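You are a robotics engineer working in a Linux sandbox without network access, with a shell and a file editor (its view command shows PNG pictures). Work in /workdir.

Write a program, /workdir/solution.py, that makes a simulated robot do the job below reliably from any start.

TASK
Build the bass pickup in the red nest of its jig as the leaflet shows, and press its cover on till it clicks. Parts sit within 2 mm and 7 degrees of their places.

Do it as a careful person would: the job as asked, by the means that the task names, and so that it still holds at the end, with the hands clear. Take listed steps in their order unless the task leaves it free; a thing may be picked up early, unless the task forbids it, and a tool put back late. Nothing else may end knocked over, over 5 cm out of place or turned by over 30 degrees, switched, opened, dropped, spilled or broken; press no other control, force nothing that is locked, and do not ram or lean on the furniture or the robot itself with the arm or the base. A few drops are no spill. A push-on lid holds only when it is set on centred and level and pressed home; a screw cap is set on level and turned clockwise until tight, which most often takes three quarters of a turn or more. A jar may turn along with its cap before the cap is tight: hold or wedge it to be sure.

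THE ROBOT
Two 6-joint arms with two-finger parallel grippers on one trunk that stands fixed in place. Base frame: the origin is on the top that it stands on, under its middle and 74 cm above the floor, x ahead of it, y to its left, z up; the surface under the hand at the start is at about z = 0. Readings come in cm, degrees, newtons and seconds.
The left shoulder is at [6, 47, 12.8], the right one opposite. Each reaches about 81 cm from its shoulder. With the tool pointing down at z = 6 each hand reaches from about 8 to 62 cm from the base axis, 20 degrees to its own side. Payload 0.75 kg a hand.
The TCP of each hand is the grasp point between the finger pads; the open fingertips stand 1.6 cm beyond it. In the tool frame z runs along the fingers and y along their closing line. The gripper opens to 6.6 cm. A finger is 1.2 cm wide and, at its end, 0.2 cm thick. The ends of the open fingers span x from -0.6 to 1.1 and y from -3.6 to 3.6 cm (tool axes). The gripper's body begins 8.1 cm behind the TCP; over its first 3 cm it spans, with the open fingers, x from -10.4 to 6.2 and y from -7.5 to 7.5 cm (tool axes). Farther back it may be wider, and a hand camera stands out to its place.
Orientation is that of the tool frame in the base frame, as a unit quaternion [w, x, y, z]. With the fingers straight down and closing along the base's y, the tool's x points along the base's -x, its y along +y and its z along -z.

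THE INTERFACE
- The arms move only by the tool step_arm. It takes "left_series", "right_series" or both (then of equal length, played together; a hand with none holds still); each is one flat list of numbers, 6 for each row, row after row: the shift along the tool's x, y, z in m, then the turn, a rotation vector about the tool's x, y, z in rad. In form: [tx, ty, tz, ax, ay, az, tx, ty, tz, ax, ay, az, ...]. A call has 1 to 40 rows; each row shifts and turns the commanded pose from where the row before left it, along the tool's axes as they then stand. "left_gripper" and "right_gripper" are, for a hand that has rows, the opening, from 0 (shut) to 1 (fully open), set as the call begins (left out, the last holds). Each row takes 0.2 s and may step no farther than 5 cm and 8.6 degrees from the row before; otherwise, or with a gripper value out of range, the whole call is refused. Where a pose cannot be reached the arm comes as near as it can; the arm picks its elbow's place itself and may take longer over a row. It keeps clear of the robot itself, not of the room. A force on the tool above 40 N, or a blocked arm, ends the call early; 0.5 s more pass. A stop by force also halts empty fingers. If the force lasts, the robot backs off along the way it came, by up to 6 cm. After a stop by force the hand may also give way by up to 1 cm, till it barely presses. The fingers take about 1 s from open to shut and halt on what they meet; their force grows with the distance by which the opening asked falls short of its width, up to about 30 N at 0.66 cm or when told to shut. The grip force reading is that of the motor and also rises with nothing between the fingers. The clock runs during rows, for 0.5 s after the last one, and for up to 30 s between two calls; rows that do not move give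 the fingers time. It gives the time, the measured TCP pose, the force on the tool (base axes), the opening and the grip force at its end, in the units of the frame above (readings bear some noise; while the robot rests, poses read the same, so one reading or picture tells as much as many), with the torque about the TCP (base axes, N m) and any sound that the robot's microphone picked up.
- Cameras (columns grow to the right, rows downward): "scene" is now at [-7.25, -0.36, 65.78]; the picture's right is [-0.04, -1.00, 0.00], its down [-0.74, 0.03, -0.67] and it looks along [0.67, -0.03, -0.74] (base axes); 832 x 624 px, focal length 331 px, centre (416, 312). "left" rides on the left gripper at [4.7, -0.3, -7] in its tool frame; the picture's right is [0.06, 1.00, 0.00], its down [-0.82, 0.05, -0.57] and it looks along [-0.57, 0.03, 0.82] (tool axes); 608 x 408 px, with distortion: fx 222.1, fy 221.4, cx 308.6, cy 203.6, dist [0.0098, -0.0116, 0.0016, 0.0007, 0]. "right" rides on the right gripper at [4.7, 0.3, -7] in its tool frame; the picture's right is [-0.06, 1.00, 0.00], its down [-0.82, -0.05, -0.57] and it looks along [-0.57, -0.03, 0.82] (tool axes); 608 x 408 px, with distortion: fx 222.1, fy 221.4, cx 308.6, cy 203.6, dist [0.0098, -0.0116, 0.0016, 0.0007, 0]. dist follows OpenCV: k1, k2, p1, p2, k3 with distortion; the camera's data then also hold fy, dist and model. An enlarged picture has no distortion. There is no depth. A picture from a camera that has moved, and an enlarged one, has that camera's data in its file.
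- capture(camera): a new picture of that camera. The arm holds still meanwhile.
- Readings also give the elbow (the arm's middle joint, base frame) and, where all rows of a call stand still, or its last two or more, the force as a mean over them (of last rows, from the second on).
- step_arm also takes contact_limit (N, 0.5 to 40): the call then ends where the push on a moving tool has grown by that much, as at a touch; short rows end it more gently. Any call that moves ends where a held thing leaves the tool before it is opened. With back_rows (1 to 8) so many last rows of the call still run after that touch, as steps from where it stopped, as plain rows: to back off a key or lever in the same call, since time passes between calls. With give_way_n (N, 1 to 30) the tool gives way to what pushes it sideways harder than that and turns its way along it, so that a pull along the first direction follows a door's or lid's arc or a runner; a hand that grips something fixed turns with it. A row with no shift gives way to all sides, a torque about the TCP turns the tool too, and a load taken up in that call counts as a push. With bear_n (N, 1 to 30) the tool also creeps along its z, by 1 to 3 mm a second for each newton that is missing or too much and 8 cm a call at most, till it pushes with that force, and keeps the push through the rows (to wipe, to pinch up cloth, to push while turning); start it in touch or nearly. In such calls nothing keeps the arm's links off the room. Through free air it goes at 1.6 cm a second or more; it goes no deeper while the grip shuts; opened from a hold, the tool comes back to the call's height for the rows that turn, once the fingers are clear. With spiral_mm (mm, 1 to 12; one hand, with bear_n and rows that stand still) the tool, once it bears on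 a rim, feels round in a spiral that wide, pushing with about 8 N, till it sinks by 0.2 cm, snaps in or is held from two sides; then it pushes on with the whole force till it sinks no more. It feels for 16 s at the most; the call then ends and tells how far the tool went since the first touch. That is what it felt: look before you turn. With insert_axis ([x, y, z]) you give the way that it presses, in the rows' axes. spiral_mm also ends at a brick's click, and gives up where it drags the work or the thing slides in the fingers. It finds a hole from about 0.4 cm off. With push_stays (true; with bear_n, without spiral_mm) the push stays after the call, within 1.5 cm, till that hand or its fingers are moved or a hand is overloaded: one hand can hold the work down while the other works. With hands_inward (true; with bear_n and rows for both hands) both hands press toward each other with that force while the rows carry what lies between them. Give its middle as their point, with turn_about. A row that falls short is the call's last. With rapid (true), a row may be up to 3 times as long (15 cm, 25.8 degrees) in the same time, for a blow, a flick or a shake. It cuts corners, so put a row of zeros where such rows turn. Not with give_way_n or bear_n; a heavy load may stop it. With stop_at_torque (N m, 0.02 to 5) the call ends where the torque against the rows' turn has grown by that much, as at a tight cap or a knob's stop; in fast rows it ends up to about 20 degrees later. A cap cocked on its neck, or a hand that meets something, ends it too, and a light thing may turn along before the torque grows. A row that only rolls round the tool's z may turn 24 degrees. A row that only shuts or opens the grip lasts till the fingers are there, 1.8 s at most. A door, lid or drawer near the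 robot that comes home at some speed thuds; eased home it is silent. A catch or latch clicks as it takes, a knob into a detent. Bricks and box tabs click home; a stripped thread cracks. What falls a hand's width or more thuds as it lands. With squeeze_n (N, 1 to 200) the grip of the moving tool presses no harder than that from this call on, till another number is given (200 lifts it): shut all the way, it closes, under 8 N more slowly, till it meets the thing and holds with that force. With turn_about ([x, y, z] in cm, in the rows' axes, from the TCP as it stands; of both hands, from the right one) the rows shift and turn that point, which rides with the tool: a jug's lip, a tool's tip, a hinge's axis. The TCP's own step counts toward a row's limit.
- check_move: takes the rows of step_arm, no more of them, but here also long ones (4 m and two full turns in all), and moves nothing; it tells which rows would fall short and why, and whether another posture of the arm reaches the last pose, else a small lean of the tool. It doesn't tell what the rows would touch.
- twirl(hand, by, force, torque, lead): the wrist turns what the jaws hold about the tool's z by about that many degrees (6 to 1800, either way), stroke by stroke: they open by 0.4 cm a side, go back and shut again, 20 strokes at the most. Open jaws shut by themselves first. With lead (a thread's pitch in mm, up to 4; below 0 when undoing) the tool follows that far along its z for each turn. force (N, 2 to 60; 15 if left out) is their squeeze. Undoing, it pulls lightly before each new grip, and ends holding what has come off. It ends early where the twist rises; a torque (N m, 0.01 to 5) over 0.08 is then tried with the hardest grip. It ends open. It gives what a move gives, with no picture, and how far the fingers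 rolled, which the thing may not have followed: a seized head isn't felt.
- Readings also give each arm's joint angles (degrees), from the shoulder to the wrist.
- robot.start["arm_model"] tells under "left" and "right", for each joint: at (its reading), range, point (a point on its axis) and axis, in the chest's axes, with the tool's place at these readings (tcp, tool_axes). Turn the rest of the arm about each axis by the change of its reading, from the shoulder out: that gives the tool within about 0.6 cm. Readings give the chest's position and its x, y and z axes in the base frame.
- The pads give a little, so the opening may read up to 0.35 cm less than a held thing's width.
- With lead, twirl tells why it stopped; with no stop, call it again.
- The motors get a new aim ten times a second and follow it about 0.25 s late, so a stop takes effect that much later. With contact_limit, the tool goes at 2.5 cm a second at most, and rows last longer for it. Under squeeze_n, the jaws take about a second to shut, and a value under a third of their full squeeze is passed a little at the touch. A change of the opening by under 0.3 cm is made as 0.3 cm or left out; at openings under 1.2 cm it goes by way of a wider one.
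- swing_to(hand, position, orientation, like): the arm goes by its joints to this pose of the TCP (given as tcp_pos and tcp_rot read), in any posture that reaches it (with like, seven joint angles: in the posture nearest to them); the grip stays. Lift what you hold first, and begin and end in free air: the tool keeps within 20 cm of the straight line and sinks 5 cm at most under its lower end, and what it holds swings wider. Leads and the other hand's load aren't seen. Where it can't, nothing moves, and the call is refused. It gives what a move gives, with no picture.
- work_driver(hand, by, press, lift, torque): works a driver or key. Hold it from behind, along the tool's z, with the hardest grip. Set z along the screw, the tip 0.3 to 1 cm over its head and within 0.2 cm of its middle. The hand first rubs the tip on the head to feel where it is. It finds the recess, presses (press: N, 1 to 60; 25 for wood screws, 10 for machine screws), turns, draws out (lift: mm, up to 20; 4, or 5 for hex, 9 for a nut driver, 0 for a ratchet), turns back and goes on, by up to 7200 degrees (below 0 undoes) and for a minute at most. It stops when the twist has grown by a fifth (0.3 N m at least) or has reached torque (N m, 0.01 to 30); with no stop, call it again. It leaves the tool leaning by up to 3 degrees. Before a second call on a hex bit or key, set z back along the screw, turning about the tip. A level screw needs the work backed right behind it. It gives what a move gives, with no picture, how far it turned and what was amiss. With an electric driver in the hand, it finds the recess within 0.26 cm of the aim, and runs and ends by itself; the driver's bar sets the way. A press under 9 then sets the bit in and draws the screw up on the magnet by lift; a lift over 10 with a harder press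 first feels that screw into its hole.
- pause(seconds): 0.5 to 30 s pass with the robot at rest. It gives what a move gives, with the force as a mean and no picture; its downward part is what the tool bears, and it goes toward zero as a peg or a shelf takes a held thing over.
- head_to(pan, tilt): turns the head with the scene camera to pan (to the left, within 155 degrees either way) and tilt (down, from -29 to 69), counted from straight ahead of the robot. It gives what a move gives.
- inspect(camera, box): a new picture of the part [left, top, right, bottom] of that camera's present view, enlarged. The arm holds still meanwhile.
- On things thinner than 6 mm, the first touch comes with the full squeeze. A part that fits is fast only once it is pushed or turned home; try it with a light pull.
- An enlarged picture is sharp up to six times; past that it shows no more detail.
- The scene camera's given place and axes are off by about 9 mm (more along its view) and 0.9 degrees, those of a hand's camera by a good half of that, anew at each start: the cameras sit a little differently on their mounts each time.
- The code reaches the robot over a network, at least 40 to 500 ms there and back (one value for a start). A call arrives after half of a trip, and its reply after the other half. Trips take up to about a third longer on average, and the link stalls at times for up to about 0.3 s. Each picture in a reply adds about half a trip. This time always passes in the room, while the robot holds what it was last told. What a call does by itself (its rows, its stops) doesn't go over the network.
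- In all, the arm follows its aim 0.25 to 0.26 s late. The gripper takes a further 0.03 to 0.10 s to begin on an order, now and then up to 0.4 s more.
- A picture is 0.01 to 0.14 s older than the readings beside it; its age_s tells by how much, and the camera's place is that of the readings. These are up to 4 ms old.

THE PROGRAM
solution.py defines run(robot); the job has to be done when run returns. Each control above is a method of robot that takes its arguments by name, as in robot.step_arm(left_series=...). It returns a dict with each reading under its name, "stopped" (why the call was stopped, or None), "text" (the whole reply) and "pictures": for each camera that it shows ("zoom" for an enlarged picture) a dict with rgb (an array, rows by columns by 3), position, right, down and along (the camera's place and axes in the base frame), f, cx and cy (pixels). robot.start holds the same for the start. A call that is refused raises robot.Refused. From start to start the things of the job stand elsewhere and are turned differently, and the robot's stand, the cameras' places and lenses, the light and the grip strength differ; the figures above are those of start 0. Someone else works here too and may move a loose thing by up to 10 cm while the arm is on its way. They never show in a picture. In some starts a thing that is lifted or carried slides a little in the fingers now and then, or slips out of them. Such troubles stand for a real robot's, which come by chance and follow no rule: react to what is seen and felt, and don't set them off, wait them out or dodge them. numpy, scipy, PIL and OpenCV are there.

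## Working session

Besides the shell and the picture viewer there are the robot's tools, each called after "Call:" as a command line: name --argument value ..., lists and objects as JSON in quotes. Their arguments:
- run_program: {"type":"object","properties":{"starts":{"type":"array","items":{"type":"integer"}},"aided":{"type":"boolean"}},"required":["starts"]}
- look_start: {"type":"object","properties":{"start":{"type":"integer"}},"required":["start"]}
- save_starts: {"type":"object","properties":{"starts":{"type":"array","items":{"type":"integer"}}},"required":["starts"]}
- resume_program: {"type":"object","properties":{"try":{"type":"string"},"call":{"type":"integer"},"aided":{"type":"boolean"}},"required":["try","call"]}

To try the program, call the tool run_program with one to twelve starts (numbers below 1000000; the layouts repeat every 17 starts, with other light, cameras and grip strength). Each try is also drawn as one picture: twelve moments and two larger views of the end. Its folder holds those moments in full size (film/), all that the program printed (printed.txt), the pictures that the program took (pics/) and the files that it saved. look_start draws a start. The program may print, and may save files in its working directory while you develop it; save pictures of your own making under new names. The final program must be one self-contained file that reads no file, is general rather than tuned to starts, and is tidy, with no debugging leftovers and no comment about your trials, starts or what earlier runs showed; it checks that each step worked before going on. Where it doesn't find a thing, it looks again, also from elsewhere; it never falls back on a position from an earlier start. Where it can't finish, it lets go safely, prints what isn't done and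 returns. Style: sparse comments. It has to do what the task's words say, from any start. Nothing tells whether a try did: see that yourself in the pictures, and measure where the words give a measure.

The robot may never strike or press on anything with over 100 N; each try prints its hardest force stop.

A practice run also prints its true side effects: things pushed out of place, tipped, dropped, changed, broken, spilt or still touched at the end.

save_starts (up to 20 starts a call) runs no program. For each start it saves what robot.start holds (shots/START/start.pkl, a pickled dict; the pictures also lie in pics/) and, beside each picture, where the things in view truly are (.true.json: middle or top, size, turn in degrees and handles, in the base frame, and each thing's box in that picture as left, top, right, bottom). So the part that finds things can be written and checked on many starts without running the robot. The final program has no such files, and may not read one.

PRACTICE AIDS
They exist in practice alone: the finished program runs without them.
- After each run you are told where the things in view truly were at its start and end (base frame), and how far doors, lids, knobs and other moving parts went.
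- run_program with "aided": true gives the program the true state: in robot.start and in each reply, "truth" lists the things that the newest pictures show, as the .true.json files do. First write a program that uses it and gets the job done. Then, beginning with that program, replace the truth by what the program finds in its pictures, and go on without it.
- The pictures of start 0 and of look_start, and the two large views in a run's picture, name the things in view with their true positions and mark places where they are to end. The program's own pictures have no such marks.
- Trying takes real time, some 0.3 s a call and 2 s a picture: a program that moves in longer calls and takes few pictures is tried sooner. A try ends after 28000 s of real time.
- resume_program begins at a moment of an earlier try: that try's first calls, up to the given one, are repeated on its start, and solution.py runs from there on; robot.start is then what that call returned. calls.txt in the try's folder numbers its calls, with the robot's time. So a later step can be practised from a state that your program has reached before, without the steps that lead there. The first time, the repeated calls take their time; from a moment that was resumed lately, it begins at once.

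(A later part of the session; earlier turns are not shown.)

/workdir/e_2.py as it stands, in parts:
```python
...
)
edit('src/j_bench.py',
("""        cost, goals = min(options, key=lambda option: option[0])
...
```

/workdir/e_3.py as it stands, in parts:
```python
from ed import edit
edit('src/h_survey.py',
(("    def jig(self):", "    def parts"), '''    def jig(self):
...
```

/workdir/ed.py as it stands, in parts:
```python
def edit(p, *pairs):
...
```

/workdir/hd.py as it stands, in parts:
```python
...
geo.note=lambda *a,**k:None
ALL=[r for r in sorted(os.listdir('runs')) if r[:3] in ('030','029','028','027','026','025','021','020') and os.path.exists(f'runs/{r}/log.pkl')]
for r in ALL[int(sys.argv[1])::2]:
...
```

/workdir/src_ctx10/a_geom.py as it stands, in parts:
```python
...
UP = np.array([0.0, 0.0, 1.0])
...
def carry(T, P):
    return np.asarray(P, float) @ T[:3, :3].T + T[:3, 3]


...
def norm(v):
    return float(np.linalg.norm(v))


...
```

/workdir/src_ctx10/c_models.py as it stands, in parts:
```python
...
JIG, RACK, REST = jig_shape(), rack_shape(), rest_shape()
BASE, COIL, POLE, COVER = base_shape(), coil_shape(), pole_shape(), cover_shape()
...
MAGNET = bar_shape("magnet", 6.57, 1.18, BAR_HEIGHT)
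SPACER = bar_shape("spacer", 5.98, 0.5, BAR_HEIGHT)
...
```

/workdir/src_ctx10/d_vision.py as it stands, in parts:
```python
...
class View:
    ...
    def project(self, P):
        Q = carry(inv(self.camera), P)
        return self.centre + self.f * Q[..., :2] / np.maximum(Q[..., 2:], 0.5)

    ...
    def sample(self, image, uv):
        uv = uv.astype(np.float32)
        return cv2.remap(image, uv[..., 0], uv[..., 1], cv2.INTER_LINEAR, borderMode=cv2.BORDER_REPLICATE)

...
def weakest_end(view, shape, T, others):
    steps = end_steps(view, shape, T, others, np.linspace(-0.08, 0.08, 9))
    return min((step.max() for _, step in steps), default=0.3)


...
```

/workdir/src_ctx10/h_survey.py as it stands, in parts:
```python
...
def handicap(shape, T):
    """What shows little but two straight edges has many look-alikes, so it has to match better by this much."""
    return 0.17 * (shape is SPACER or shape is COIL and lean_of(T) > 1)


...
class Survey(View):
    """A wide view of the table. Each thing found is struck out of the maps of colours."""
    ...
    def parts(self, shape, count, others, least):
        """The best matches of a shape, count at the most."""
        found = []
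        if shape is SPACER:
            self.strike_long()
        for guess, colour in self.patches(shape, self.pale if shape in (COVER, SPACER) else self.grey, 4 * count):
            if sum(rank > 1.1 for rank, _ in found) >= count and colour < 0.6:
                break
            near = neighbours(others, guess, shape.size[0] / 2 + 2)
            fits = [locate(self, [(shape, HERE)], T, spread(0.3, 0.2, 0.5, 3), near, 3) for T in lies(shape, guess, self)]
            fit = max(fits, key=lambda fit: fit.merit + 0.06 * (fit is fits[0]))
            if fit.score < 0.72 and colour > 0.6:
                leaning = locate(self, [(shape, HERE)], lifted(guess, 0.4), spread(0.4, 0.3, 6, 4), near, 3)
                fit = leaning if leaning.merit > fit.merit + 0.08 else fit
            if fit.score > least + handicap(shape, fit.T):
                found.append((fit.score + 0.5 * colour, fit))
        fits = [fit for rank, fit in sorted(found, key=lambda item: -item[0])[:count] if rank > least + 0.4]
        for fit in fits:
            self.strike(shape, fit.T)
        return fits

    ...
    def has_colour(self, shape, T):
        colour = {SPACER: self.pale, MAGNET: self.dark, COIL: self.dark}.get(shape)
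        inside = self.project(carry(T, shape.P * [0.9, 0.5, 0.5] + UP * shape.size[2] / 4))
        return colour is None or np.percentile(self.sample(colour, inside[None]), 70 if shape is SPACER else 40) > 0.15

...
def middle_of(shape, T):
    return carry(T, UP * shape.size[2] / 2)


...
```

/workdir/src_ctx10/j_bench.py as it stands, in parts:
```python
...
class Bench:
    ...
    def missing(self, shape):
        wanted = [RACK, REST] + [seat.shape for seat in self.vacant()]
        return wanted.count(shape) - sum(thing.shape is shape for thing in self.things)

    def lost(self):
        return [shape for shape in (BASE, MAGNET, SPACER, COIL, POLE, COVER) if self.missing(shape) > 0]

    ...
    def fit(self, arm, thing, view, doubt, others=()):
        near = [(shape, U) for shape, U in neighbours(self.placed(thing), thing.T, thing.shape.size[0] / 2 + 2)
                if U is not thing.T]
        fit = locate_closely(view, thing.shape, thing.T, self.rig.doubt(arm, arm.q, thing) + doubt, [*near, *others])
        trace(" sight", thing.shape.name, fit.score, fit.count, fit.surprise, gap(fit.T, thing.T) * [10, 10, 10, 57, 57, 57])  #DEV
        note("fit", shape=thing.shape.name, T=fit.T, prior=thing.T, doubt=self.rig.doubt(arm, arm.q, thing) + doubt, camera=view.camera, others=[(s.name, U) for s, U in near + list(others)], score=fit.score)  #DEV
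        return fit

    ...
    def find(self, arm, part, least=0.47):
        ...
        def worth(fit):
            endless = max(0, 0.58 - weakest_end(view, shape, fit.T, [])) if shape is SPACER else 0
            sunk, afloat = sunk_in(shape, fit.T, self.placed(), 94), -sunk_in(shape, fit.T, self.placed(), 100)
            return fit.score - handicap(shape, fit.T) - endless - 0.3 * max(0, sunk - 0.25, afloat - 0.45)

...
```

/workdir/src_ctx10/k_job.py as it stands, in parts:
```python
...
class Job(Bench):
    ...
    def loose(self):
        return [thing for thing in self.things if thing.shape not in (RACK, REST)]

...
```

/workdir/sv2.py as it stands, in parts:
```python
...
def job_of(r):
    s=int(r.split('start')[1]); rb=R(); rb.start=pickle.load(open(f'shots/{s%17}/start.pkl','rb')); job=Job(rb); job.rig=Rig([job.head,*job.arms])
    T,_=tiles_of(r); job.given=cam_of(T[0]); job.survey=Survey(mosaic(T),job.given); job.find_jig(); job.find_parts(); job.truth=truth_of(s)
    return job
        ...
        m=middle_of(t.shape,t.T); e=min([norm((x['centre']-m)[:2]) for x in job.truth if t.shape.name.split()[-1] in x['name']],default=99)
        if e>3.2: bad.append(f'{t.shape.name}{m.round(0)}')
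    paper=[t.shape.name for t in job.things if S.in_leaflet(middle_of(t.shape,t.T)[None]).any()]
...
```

```bash
cd /workdir; python3 - <<'E'
from ed import edit
edit('src/h_survey.py',('if fit.score > least + handicap(shape, fit.T):','if fit.score > least + handicap(shape, fit.T) and self.has_colour(shape, fit.T):'))
edit('src/j_bench.py',('''            endless = max(0, 0.58 - weakest_end(view, shape, fit.T, [])) if shape is SPACER else 0
''','''            endless = max(0, {SPACER: 0.58, MAGNET: 0.42}.get(shape, 0) - weakest_end(view, shape, fit.T, []))
'''))
E
cat > sv4.py <<'E'
from sv2 import *
ALL=[r for r in sorted(os.listdir('runs')) if r[:3] in ('031','029','028','027','026','025','021','020') and os.path.exists(f'runs/{r}/log.pkl')]
old=Survey.has_colour
for r in ALL[int(sys.argv[1])::2]:
    try: job=job_of(r)
    except Exception as e: print(r,'ERR',repr(e)[:60]); continue
    bad=[];cols=[]; S=job.survey
    for t in job.loose():
        m=middle_of(t.shape,t.T); e=min([norm((x['centre']-m)[:2]) for x in job.truth if t.shape.name.split()[-1] in x['name']],default=99)
        if e>3.2: bad.append(f'{t.shape.name}{m.round(0)}')
        if t.shape in(MAGNET,COIL,SPACER):
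            sh=t.shape; ins=S.project(carry(t.T,sh.P*[0.9,0.5,0.5]+UP*sh.size[2]/4)); cols.append(f"{sh.name[0]}{np.percentile(S.sample(S.pale if sh is SPACER else S.dark,ins[None]),70 if sh is SPACER else 40):.2f}")
    print(r,[(s.name,job.missing(s)) for s in (RACK,REST,*job.lost()) if job.missing(s)] or '',*bad,'|',*cols,flush=True)
E
(timeout 560 python3 sv4.py 0 > o1.txt 2>&1 & timeout 560 python3 sv4.py 1 > o2.txt 2>&1; wait); cat o1.txt o2.txt | wc -l; cat o1.txt o2.txt | grep '\[\|ERR' | cut -c1-150; for c in m c s; do cat o1.txt o2.txt | grep -o " $c[01]\.[0-9]*" | sort | head -6 | tr -d '\n'; echo; done
```

```text
68
020_start1 [('pole piece', 1)] | c1.00 c0.29 m0.65 s1.00 s1.00
020_start12 [('magnet', 1), ('spacer', 1)] | c1.00 c1.00 s1.00
021_start11 [('spacer', 1)] | c1.00 c1.00 m0.36 s1.00
021_start14 [('spacer', 1)] | c1.00 c1.00 m0.47 s0.89
021_start26 [('rest', 1), ('spacer', 1)] | c1.00 c0.25 m0.70 s1.00
025_start100 [('spacer', 1)] | c1.00 c1.00 m0.68 s1.00
026_start120 [('pole piece', 1)] | c1.00 c0.25 m0.62 s1.00 s1.00
026_start157 [('spacer', 1)] | c1.00 c1.00 m0.21 s1.00
026_start212 [('spacer', 1)] | c0.46 c1.00 m0.42 s0.87
027_start212 [('spacer', 1)] | c0.46 c1.00 m0.42 s0.87
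027_start222 [('pole piece', 1)] | c1.00 c0.30 m0.65 s1.00 s1.00
027_start227 [('spacer', 2)] | c1.00 c0.23 m0.26
027_start233 [('spacer', 1)] | c1.00 c1.00 m0.19 s1.00
028_start301 [('spacer', 1)] | c1.00 c1.00 m0.18 s1.00
028_start303 [('spacer', 1)] | c1.00 c1.00 m0.49 s0.96
028_start307 [('pole piece', 1)] | c1.00 c0.21 m0.81 s1.00 s1.00
029_start301 [('spacer', 1)] | c1.00 c1.00 m0.18 s1.00
029_start305 [('pole piece', 1)] | c0.40 c1.00 m0.59 s0.24 s1.00
029_start310 [('spacer', 1)] | c1.00 c1.00 m0.28 s1.00
031_start320 [('spacer', 1)] | c1.00 c1.00 m0.58 s0.95
031_start322 [('pole piece', 1)] | c0.51 c1.00 m0.64 s0.67 s1.00
031_start324 [('pole piece', 1)] | c1.00 c0.27 m0.63 s1.00 s1.00
020_start11 [('spacer', 1)] | c1.00 c1.00 m0.36 s1.00
020_start8 [('spacer', 1)] | c0.51 c1.00 m0.51 s0.67
025_start120 [('pole piece', 1)] | c1.00 c0.29 m0.61 s1.00 s1.00
025_start125 [('spacer', 2)] | c1.00 c0.22 m0.25
025_start157 [('spacer', 1)] | c1.00 c1.00 m0.24 s1.00
026_start21 [('spacer', 1)] | c1.00 c1.00 m0.32 s1.00
026_start214 [('spacer', 1), ('pole piece', 1)] | c0.51 c1.00 m0.17 s1.00
027_start221 [('spacer', 1)] | c0.69 c1.00 m0.49 s1.00
027_start224 [('spacer', 1)] | c1.00 c0.32 m0.32 s1.00
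028_start306 [('spacer', 1)] | c0.73 c1.00 m0.48 s1.00
028_start310 [('spacer', 1)] | c1.00 c1.00 m0.28 s1.00
028_start312 [('spacer', 2)] | c1.00 c0.21 m0.26
029_start307 [('pole piece', 1)] | c1.00 c0.21 m0.81 s1.00 s1.00
031_start323 [('spacer', 1)] | c1.00 c0.72 m0.50 s1.00
 m0.17 m0.18 m0.18 m0.19 m0.21 m0.22
 c0.21 c0.21 c0.21 c0.22 c0.23 c0.25
 s0.16 s0.18 s0.18 s0.19 s0.21 s0.21
```

```bash
cd /workdir && ls && cat src/h_survey.py
```

```text
ba.py
build.py
c_models_old.py
c_models_param.py
cal.pkl
ck.py
d1.py
d10.py
d11.py
d12.py
d13.py
d14.py
d15.py
d16.py
d2.py
d3.py
d4.py
d5.py
d6.py
d7.py
d8.py
d9.py
dp.py
dr1.py
dr10.py
dr11.py
dr2.pkl
dr2.py
dr3.py
dr4.py
dr5.py
dr6.py
dr7.py
dr8.py
dr9.py
e_1.py
e_2.py
e_3.py
ed.py
fg.py
fg2.py
fing.pkl
fl.py
geo.py
hd.py
ih.pkl
ih.py
ih0.py
ih2.py
jigfit.pkl
jt.py
kin.py
ld.py
li.py
mem.py
mk.py
names.py
o1.txt
o2.txt
o3.txt
o4.txt
o5.txt
par.pkl
pics
pl.py
q1.py
q10.py
q11.py
q12.py
q2.py
q3.py
q4.py
q5.py
q6.py
q7.py
q8.py
q9.py
rp.py
runs
se.py
shots
solution.py
solution_final_ctx10a.py
src
src_ctx10
src_ctx4
src_ctx5
src_ctx6
src_ctx7
src_ctx8
src_ctx9
src_ctx9b
src_old
st.py
start0
sv.py
sv2.py
sv3.py
sv4.py
sw.py
t1.py
t10.py
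t2.py
t3.py
t4.py
t5.py
t6.py
t7.py
t8.py
t9.py
tl.py
tl.txt
tn.py
tn0.pkl
tn1.pkl
v
vf.py

# ---------------------------------------------------------------- the survey of the table

TABLE_X, TABLE_Y = (-3.0, 66.0), (-48.0, 54.0)
LEAFLET_LEAN, CLUTTER_HEIGHT = 20 * DEG, 7.2
ON_SIDE, ON_FLANK = about_y(90 * DEG), rot([90 * DEG, 0, 0])


def lies(shape, spot, view):
    """The poses in which a shape may lie at a level spot, the upright one first."""
    x, y, _ = carry(inv(spot), view.camera[:3, 3])
    fallen = {SPACER: [ON_FLANK], MAGNET: [ON_FLANK], COIL: [ON_FLANK],
              POLE: [about_z(np.arctan2(y, x) + turn * DEG) @ ON_SIDE for turn in range(-75, 90, 30)]}
    return [spot @ pose(UP * (np.abs(R) @ shape.size)[2] / 2 - R[:, 2] * shape.size[2] / 2, R)
            for R in [np.eye(3), *fallen.get(shape, [])]]


def handicap(shape, T):
    """What shows little but two straight edges has many look-alikes, so it has to match better by this much."""
    return 0.17 * (shape is SPACER or shape is COIL and lean_of(T) > 1)


def mosaic(tiles):
    """Joins enlarged pictures of one camera."""
    f = np.mean([t["f"] for t in tiles])
    low = np.min([np.array([-t["cx"], -t["cy"]]) * f / t["f"] for t in tiles], 0)
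    high = np.max([(np.array(t["rgb"].shape[1::-1]) - [t["cx"], t["cy"]]) * f / t["f"] for t in tiles], 0)
    size = tuple((high - low).astype(int))
    total = np.zeros((4, *size[::-1]), np.float32)
    for t in tiles:
        k = f / t["f"]
        place = np.c_[k * np.eye(2), (k - 1) / 2 - low - k * np.array([t["cx"], t["cy"]])]
        rows, columns = (np.minimum(np.arange(n), np.arange(n)[::-1]) for n in t["rgb"].shape[:2])
        weight = np.minimum.outer(rows, columns).astype(np.float32)
        for layer, colour in enumerate([*cv2.split(t["rgb"]), 1]):
            total[layer] += cv2.warpAffine(weight * colour, place, size)
    total[:3] /= np.maximum(total[3], 1e-3)
    return {"rgb": cv2.merge(list(total[:3].astype(np.uint8))), "f": f, "cx": -low[0], "cy": -low[1]}


def disc(radius):
    return cv2.getStructuringElement(cv2.MORPH_ELLIPSE, (2 * int(radius) + 1,) * 2)


def peaks(score, least, apart, most):
    score = score.copy()
    for _ in range(most):
        cell = np.unravel_index(score.argmax(), score.shape)
        if score[cell] < least:
            return
        yield cell, score[cell]
        cv2.circle(score, (int(cell[1]), int(cell[0])), int(apart), -1, -1)


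class Survey(View):
    """A wide view of the table. Each thing found is struck out of the maps of colours."""

    def __init__(self, picture, camera, hulls=()):
        super().__init__(picture, camera)
        self.free = ~self.blot(hulls, 8)
        self.scale = self.f / norm(camera[:3, 3] - self.on_level(self.size / 2, 0))
        red, green, blue = (np.log(self.light[..., k] - 32) for k in range(3))
        warmth, level, crimson = red - blue, (red + green + blue) / 3, green - blue < 0.45 * (red - green)
        del red, green, blue
        headroom, middle = np.float32(np.log(263)) - level, self.on_table((8, 48), (-30, 40))
        warmth -= np.median(warmth[middle])
        level -= np.median(level[middle])
        wood = ((np.abs(warmth) < 0.15) & (np.abs(level) < 0.3) & self.free).astype(np.float32)
        window = (int(14 * self.scale),) * 2
        for m in (warmth, level):
            m -= cv2.blur(m * wood, window) / (cv2.blur(wood, window) + 0.02)
        self.grey = ramp(-warmth, 0.1, 0.22)
        self.pale = ramp(level / np.clip(headroom + level, 0.1, 0.5), 0.36, 0.72)
        self.steel = np.maximum(self.grey * ramp(level, -0.7, -0.4), ramp(np.float32(self.rgb.min(2)), 224, 247))
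        self.dark = ramp(-level, 0, 0.6)
        self.red = (warmth > 0.4) & crimson
        self.marked = (np.abs(warmth) > 0.2) | (self.pale > 0.83)
        self.open = np.ones(self.free.shape, bool)
        self.leaflets, self.clearing = [], (None, None)

    def ground(self, z=0.0):
        """The points of a level plane that a coarse grid of pixels looks at."""
        return self.on_level(np.stack(np.meshgrid(*(np.arange(1.5, n, 4) for n in self.size)), -1), z)

    def enlarged(self, mask):
        return cv2.resize(mask.astype(np.uint8), self.size.tolist(), interpolation=cv2.INTER_NEAREST) > 0

    def on_table(self, xs, ys):
        """The pixels that show a rectangle of the table."""
        x, y, _ = np.moveaxis(P := self.ground(), -1, 0)
        ahead = (P - self.camera[:3, 3]) @ self.camera[:3, 2] > 0
        return self.enlarged((x > xs[0]) & (x < xs[1]) & (y > ys[0]) & (y < ys[1]) & ahead) & self.free

    def find_leaflets(self):
        """Notes the feet of the leaflets, which hide the back of the table: first and last y, slope and offset."""
        cell, eye = 0.2, self.camera[:3, 3]
        rows = int((min(self.on_level([self.size[0] / 2, 30], 0)[0], TABLE_X[1]) - TABLE_X[0]) / cell)
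        back, rear = self.from_above(self.marked, 0, cell)[rows - 1:rows - 110:-1], TABLE_X[0] + rows * cell
        hidden = back[:20].mean(0) > 0.5
        x = rear - (np.cumsum(back - 0.3, 0).argmax(0)[hidden] + 1.5) * cell
        y = np.arange(*TABLE_Y, cell)[hidden]
        for run in np.split(np.arange(len(y)), np.flatnonzero(np.diff(y) > 10) + 1):
            if len(run) > 15:
                slope, offset = median_line(y[run], x[run])
                start = eye[0] - eye[2] * np.tan(LEAFLET_LEAN)
                share = (offset - start) / (rear - 10 * cell - start)
                self.leaflets.append((*(eye[1] + share * (y[run[[0, -1]]] - eye[1])), slope, offset))

    def in_leaflet(self, P, margin=0.7):
        x, y, inside = P[..., 0] - P[..., 2] * np.tan(LEAFLET_LEAN), P[..., 1], np.zeros(P.shape[:-1], bool)
        for first, last, slope, offset in self.leaflets:
            inside |= (x + margin > offset + slope * y) & (y > first - 0.5 - margin) & (y < last + 0.5 + margin)
        return inside

    def strike(self, shape, T):
        hulls = [carry(T, P) for P in shape.hull()]
        self.open = self.open & ~self.blot(hulls, 2)
        self.marked = self.marked & ~self.blot(hulls, int(0.5 * self.scale))

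    def strike_big(self, in_leaflet):
        """Strikes out the leaflets, the robot, and what reaches in from the sides."""
        P = self.ground()
        paper = self.enlarged(np.any([in_leaflet(self.ground(z), 0.3 + z / 4) for z in (0, 4, 8, 12)], 0))
        self.marked = self.marked & ~paper
        self.open &= self.on_table(TABLE_X, TABLE_Y) & ~paper & self.enlarged(np.linalg.norm(P, axis=2) > 6)
        rim = self.enlarged((P[..., 1] < TABLE_Y[0] + 1) | (P[..., 1] > TABLE_Y[1] - 1))
        solid = cv2.morphologyEx(((self.grey > 0.5) & self.open).astype(np.uint8), cv2.MORPH_OPEN, disc(self.scale))
        for contour in cv2.findContours(solid, cv2.RETR_EXTERNAL, cv2.CHAIN_APPROX_SIMPLE)[0]:
            region = cv2.fillConvexPoly(np.zeros_like(solid), cv2.convexHull(contour), 1)
            if rim[region > 0].any():
                self.open &= cv2.dilate(region, disc(4)) == 0

    def strike_long(self):
        """Strikes out pale wood that is too long to be a spacer."""
        pale = cv2.morphologyEx(((self.pale > 0.5) & self.open).astype(np.uint8), cv2.MORPH_OPEN, disc(2))
        for contour in cv2.findContours(pale, cv2.RETR_EXTERNAL, cv2.CHAIN_APPROX_SIMPLE)[0]:
            sides = cv2.minAreaRect(self.on_level(contour[:, 0], 1.0)[:, :2].astype(np.float32))[1]
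            if max(sides) > 13:
                region = cv2.drawContours(np.zeros_like(pale), [contour], 0, 1, -1)
                self.open &= cv2.dilate(region, disc(0.3 * self.scale)) == 0

    def from_above(self, image, z, cell):
        x, y = np.meshgrid(np.arange(*TABLE_X, cell), np.arange(*TABLE_Y, cell), indexing="ij")
        uv = self.project(np.dstack([x, y, np.full(x.shape, z)]))
        return self.sample(np.multiply(image, self.open, dtype=np.float32), uv) * self.shows(uv)

    def patches(self, shape, colour, most):
        """Level poses at which a patch of the colour has the shape's plan."""
        cell = float(np.clip(shape.size[1] / 8, 0.125, 0.3))
        above = self.from_above(colour, 0.75 * shape.solids[0][1], cell)
        axis = np.arange(-(count := int(norm(shape.size[:2]) / 2 / cell) + 6), count + 1) * cell
        grid = np.stack(np.meshgrid(axis, axis, indexing="ij"), -1)
        best, yaws = np.zeros_like(above), np.zeros(above.shape)
        for yaw in np.arange(0, np.pi, 5 * DEG):
            d = np.min([outline.distance(grid @ about_z(yaw)[:2, :2]) for outline, _ in shape.solids], 0)
            inside, ring = d < 0, (d > 0.2) & (d < 0.8)
            match = cv2.filter2D(above, -1, inside / inside.sum() - ring / ring.sum())
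            yaws[match > best], best = yaw, np.maximum(best, match)
        return [(flat(TABLE_X[0] + i * cell, TABLE_Y[0] + j * cell, 0, yaws[i, j]), score)
                for (i, j), score in peaks(best, 0.3, 0.4 * shape.size[0] / cell, most)]

    def jig(self):
        fits = [locate(self, [(JIG, HERE)], guess, spread(1.2, 2.0, 1.0, 3)) for guess, _ in self.patches(NEST, self.red, 3)]
        return max(fits, key=lambda fit: fit.score, default=None)

    def parts(self, shape, count, others, least):
        """The best matches of a shape, count at the most."""
        found = []
        if shape is SPACER:
            self.strike_long()
        for guess, colour in self.patches(shape, self.pale if shape in (COVER, SPACER) else self.grey, 4 * count):
            if sum(rank > 1.1 for rank, _ in found) >= count and colour < 0.6:
                break
            near = neighbours(others, guess, shape.size[0] / 2 + 2)
            fits = [locate(self, [(shape, HERE)], T, spread(0.3, 0.2, 0.5, 3), near, 3) for T in lies(shape, guess, self)]
            fit = max(fits, key=lambda fit: fit.merit + 0.06 * (fit is fits[0]))
            if fit.score < 0.72 and colour > 0.6:
                leaning = locate(self, [(shape, HERE)], lifted(guess, 0.4), spread(0.4, 0.3, 6, 4), near, 3)
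                fit = leaning if leaning.merit > fit.merit + 0.08 else fit
            if fit.score > least + handicap(shape, fit.T) and self.has_colour(shape, fit.T):
                found.append((fit.score + 0.5 * colour, fit))
        fits = [fit for rank, fit in sorted(found, key=lambda item: -item[0])[:count] if rank > least + 0.4]
        for fit in fits:
            self.strike(shape, fit.T)
        return fits

    def known_edges(self, others):
        mask = np.zeros(self.free.shape, np.uint8)
        for k, (shape, T) in enumerate(others):
            i = visible(self, shape, T, neighbours(others[:k] + others[k + 1:], T, 7))
            for u, v in self.project(carry(T, shape.P[i])).astype(int).tolist():
                cv2.circle(mask, (u, v), int(0.17 * self.scale), 1, -1)
        return mask > 0

    def rummage(self, shape, others, allowed):
        """The best matches of a shape, lying anyhow, with the edges that the other things do not account for."""
        view = copy.copy(self)
        view.free, view.grains = self.on_table(TABLE_X, TABLE_Y) & ~self.known_edges(others), {}
        strength = ramp(np.linalg.norm(view.grain(1), axis=2), 0.25, 0.7)
        strength = cv2.GaussianBlur(strength, (0, 0), max(0.2 * shape.size[0], 0.5) * self.scale)
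        pixels = [cell[::-1] for cell, _ in peaks(strength, 0.02, (0.25 * shape.size[0] + 1) * self.scale, 40)]
        found = []
        for uv in [uv for uv in pixels if allowed(self.on_level(uv, 1.0))][:7]:
            near = neighbours(others, pose(self.on_level(uv, 1.0)), shape.size[0] / 2 + 3)
            for yaw in [0] if shape is POLE else np.arange(9) * np.pi / 9:
                for T in lies(shape, flat(*self.on_level(uv, 1.0)[:2], 0, yaw), self):
                    T = settled(shape, lifted(T, 1.0 - middle_of(shape, T)[2]), near, self)
                    fit = locate(view, [(shape, HERE)], T, spread(0.4 + 0.09 * shape.size[0], 0.5, 8, 9), near, 2)
                    whole = fit.score > 0.45 and fit.count > 0.55 * len(visible(self, shape, fit.T))
                    if whole and sunk_in(shape, fit.T, near) < 0.3 and self.has_colour(shape, fit.T):
                        found.append((fit.score - shine_through(self, shape, fit.T, near) / 2, fit))
        trace("rummage", shape.name, *[np.r_[fit.T[:3, 3], e].round(2) for e, fit in sorted(found, key=lambda item: -item[0])[:3]])  #DEV
        return [fit for evidence, fit in sorted(found, key=lambda item: -item[0]) if evidence > 0.48]

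    def matches(self, shape, count, others, least):
        return self.poles(count, others, least) if shape is POLE else self.parts(shape, count, others, least)

    def suspects(self, shape, others, allowed):
        """Fits of all that may be a lost part, the likelier first."""
        yield from copy.copy(self).matches(shape, 3, others, 0.41)
        yield from self.rummage(shape, others, allowed)

    def pole_spots(self, others):
        """Specks of grey or glare on the wood, and edges on the jig or the rack that are not theirs: pixel, floor, strength."""
        specks = cv2.GaussianBlur(self.from_above(self.steel, 1.5, 0.125), (0, 0), 2.4)
        specks -= 2 * cv2.GaussianBlur(specks, (0, 0), 10)
        for (i, j), strength in peaks(specks, 0.2, 9, 24):
            yield self.project([TABLE_X[0] + i * 0.125, TABLE_Y[0] + j * 0.125, 1.5]), 0.0, strength
        for shape, T in others:
            if shape in (JIG, RACK):
                strange = self.blot([carry(T, shape.hull()[0])]) & ~self.known_edges(neighbours(others, T, 9))
                energy = cv2.GaussianBlur(np.linalg.norm(self.grain(1), axis=2) * strange, (0, 0), 0.5 * self.scale)
                for (v, u), strength in peaks(energy, 0.17, 1.5 * self.scale, 4):
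                    yield np.array([u, v]), shape.solids[0][1], min(strength + 0.1, 0.45)

    def poles(self, count, others, least):
        found = []
        for uv, floor, strength in self.pole_spots(others):
            x, y, _ = self.on_level(uv, floor + (1.2 if floor else POLE_HEIGHT))
            near = neighbours(others, flat(x, y), 3)
            guesses = [flat(x, y, floor)]
            if not floor and any(shape is JIG for shape, _ in near):
                guesses.append(flat(*self.on_level(uv, PLATE_TOP + POLE_HEIGHT)[:2], PLATE_TOP))
            fits = [locate(self, [(POLE, HERE)], T, spread(0.45 if floor else 0.2, 0.06, 1, 1), near, 2) for T in guesses]
            if max(fit.score for fit in fits) < 0.62:
                guesses = lies(POLE, flat(*self.on_level(uv, floor + 0.8)[:2], floor), self)[1:]
                fits += [locate(self, [(POLE, HERE)], T, spread(0.3, 0.06, 1, 12), near, 3) for T in guesses]
            fits = [fit for fit in fits if supported(POLE, fit.T, near)]
            if fits:
                fit = max(fits, key=lambda fit: fit.merit - 0.06 * (lean_of(fit.T) > 1))
                found.append((fit.merit + 2 * strength, fit))
        kept = []
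        for rank, fit in sorted(found, key=lambda item: -item[0]):
            apart = all(norm(middle_of(POLE, fit.T) - middle_of(POLE, other.T)) > 1.2 for other in kept)
            if rank > 0.2 + 2.4 * least and apart and len(kept) < count:
                kept.append(fit)
                self.strike(POLE, fit.T)
        return kept

    def has_colour(self, shape, T):
        colour = {SPACER: self.pale, MAGNET: self.dark, COIL: self.dark}.get(shape)
        inside = self.project(carry(T, shape.P * [0.9, 0.5, 0.5] + UP * shape.size[2] / 4))
        return colour is None or np.percentile(self.sample(colour, inside[None]), 70 if shape is SPACER else 40) > 0.15

    def crowded(self, P, margin=0.0):
        """Which points may lie in the leaflets, or within a margin of things that have no model."""
        if self.clearing[0] is not self.marked:
            self.clearing = self.marked, cv2.distanceTransform(np.uint8(~self.marked), cv2.DIST_L2, 3) / self.scale
        u = np.clip(self.project([P, P * [1, 1, 0]]), 0, self.size - 1).astype(int)
        near = (self.clearing[1][u[..., 1], u[..., 0]] <= margin).all(0)
        return near & (P[:, 2] < CLUTTER_HEIGHT + margin / 2) | self.in_leaflet(P)


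def middle_of(shape, T):
    return carry(T, UP * shape.size[2] / 2)


def neighbours(placed, T, reach):
    return [(shape, U) for shape, U in placed if shape.distance(carry(inv(U), T[:3, 3])) < reach]


def foot_of(shape, T):
    return middle_of(shape, T) - UP * (np.abs(T[2, :3]) @ shape.size) / 2


def sunk_in(shape, T, others, share=85):
    """How deep the lower side of a thing at T lies in the table or in others; below zero if it is above them."""
    P = carry(T, np.vstack(shape.hull(0.4)))
    depths = [-P[:, 2]]
    for other, U in others:
        Q = carry(inv(U), P)
        depths.append(other.height_at(Q) - Q[:, 2] if lean_of(U) < 5 * DEG else -other.distance(Q))
    return np.percentile(np.max(depths, 0), share)


def settled(shape, T, others, view):
    """T shifted along the line of sight, till the thing rests on the table or on the others."""
    for _ in range(2):
        T = lifted(T, sunk_in(shape, T, others, 94), view.camera[:3, 3] - middle_of(shape, T))
    return T


def leanings(shape, T, others, view):
    """Poses that look much like T, and in which a thing has tipped till it rests on the others."""
    middle, along = pose(middle_of(shape, T)), T[:3, 0]
    for roll in (-25, 0, 25):
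        turns = [rot(np.cross(UP, along) * pitch * DEG) @ rot(along * roll * DEG) for pitch in range(-28, 29, 4)]
        poses = [settled(shape, middle @ pose(R=R) @ inv(middle) @ T, others, view) for R in turns]
        yield min(poses, key=lambda U: middle_of(shape, U)[2])


def supported(shape, T, others):
    """Whether a thing at T stands on the table or on one of the others, and in none of them."""
    middle, foot = middle_of(shape, T), foot_of(shape, T)
    room = [other.distance(carry(inv(U), [middle, foot])) for other, U in others]
    return all(a > 0.2 and b > -0.25 for a, b in room) and min([foot[2]] + [b for _, b in room]) < 0.25
```

```bash
cd /workdir && cat sv4.py && wc -l src/*.py && diff -r src src_ctx10
```

```text
from sv2 import *
ALL=[r for r in sorted(os.listdir('runs')) if r[:3] in ('031','029','028','027','026','025','021','020') and os.path.exists(f'runs/{r}/log.pkl')]
old=Survey.has_colour
for r in ALL[int(sys.argv[1])::2]:
    try: job=job_of(r)
    except Exception as e: print(r,'ERR',repr(e)[:60]); continue
    bad=[];cols=[]; S=job.survey
    for t in job.loose():
        m=middle_of(t.shape,t.T); e=min([norm((x['centre']-m)[:2]) for x in job.truth if t.shape.name.split()[-1] in x['name']],default=99)
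        if e>3.2: bad.append(f'{t.shape.name}{m.round(0)}')
        if t.shape in(MAGNET,COIL,SPACER):
            sh=t.shape; ins=S.project(carry(t.T,sh.P*[0.9,0.5,0.5]+UP*sh.size[2]/4)); cols.append(f"{sh.name[0]}{np.percentile(S.sample(S.pale if sh is SPACER else S.dark,ins[None]),70 if sh is SPACER else 40):.2f}")
    print(r,[(s.name,job.missing(s)) for s in (RACK,REST,*job.lost()) if job.missing(s)] or '',*bad,'|',*cols,flush=True)
   116 src/a_geom.py
   125 src/b_shape.py
   130 src/c_models.py
   274 src/d_vision.py
    21 src/dev.py
    24 src/dev2.py
    16 src/dev3.py
    10 src/e1.py
    42 src/e2.py
    35 src/e3.py
    42 src/e4.py
    14 src/e5.py
    12 src/e6.py
    30 src/e7.py
    12 src/e8.py
    57 src/e_kin.py
    26 src/exp_base.py
   253 src/f_arm.py
    83 src/g_rig.py
   317 src/h_survey.py
   183 src/i_plan.py
   413 src/j_bench.py
   316 src/k_job.py
  2551 total
diff -r src/h_survey.py src_ctx10/h_survey.py
180c180
<             if fit.score > least + handicap(shape, fit.T) and self.has_colour(shape, fit.T):
---
>             if fit.score > least + handicap(shape, fit.T):
diff -r src/j_bench.py src_ctx10/j_bench.py
316c316
<             endless = max(0, {SPACER: 0.58, MAGNET: 0.42}.get(shape, 0) - weakest_end(view, shape, fit.T, []))
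---
>             endless = max(0, 0.58 - weakest_end(view, shape, fit.T, [])) if shape is SPACER else 0
```

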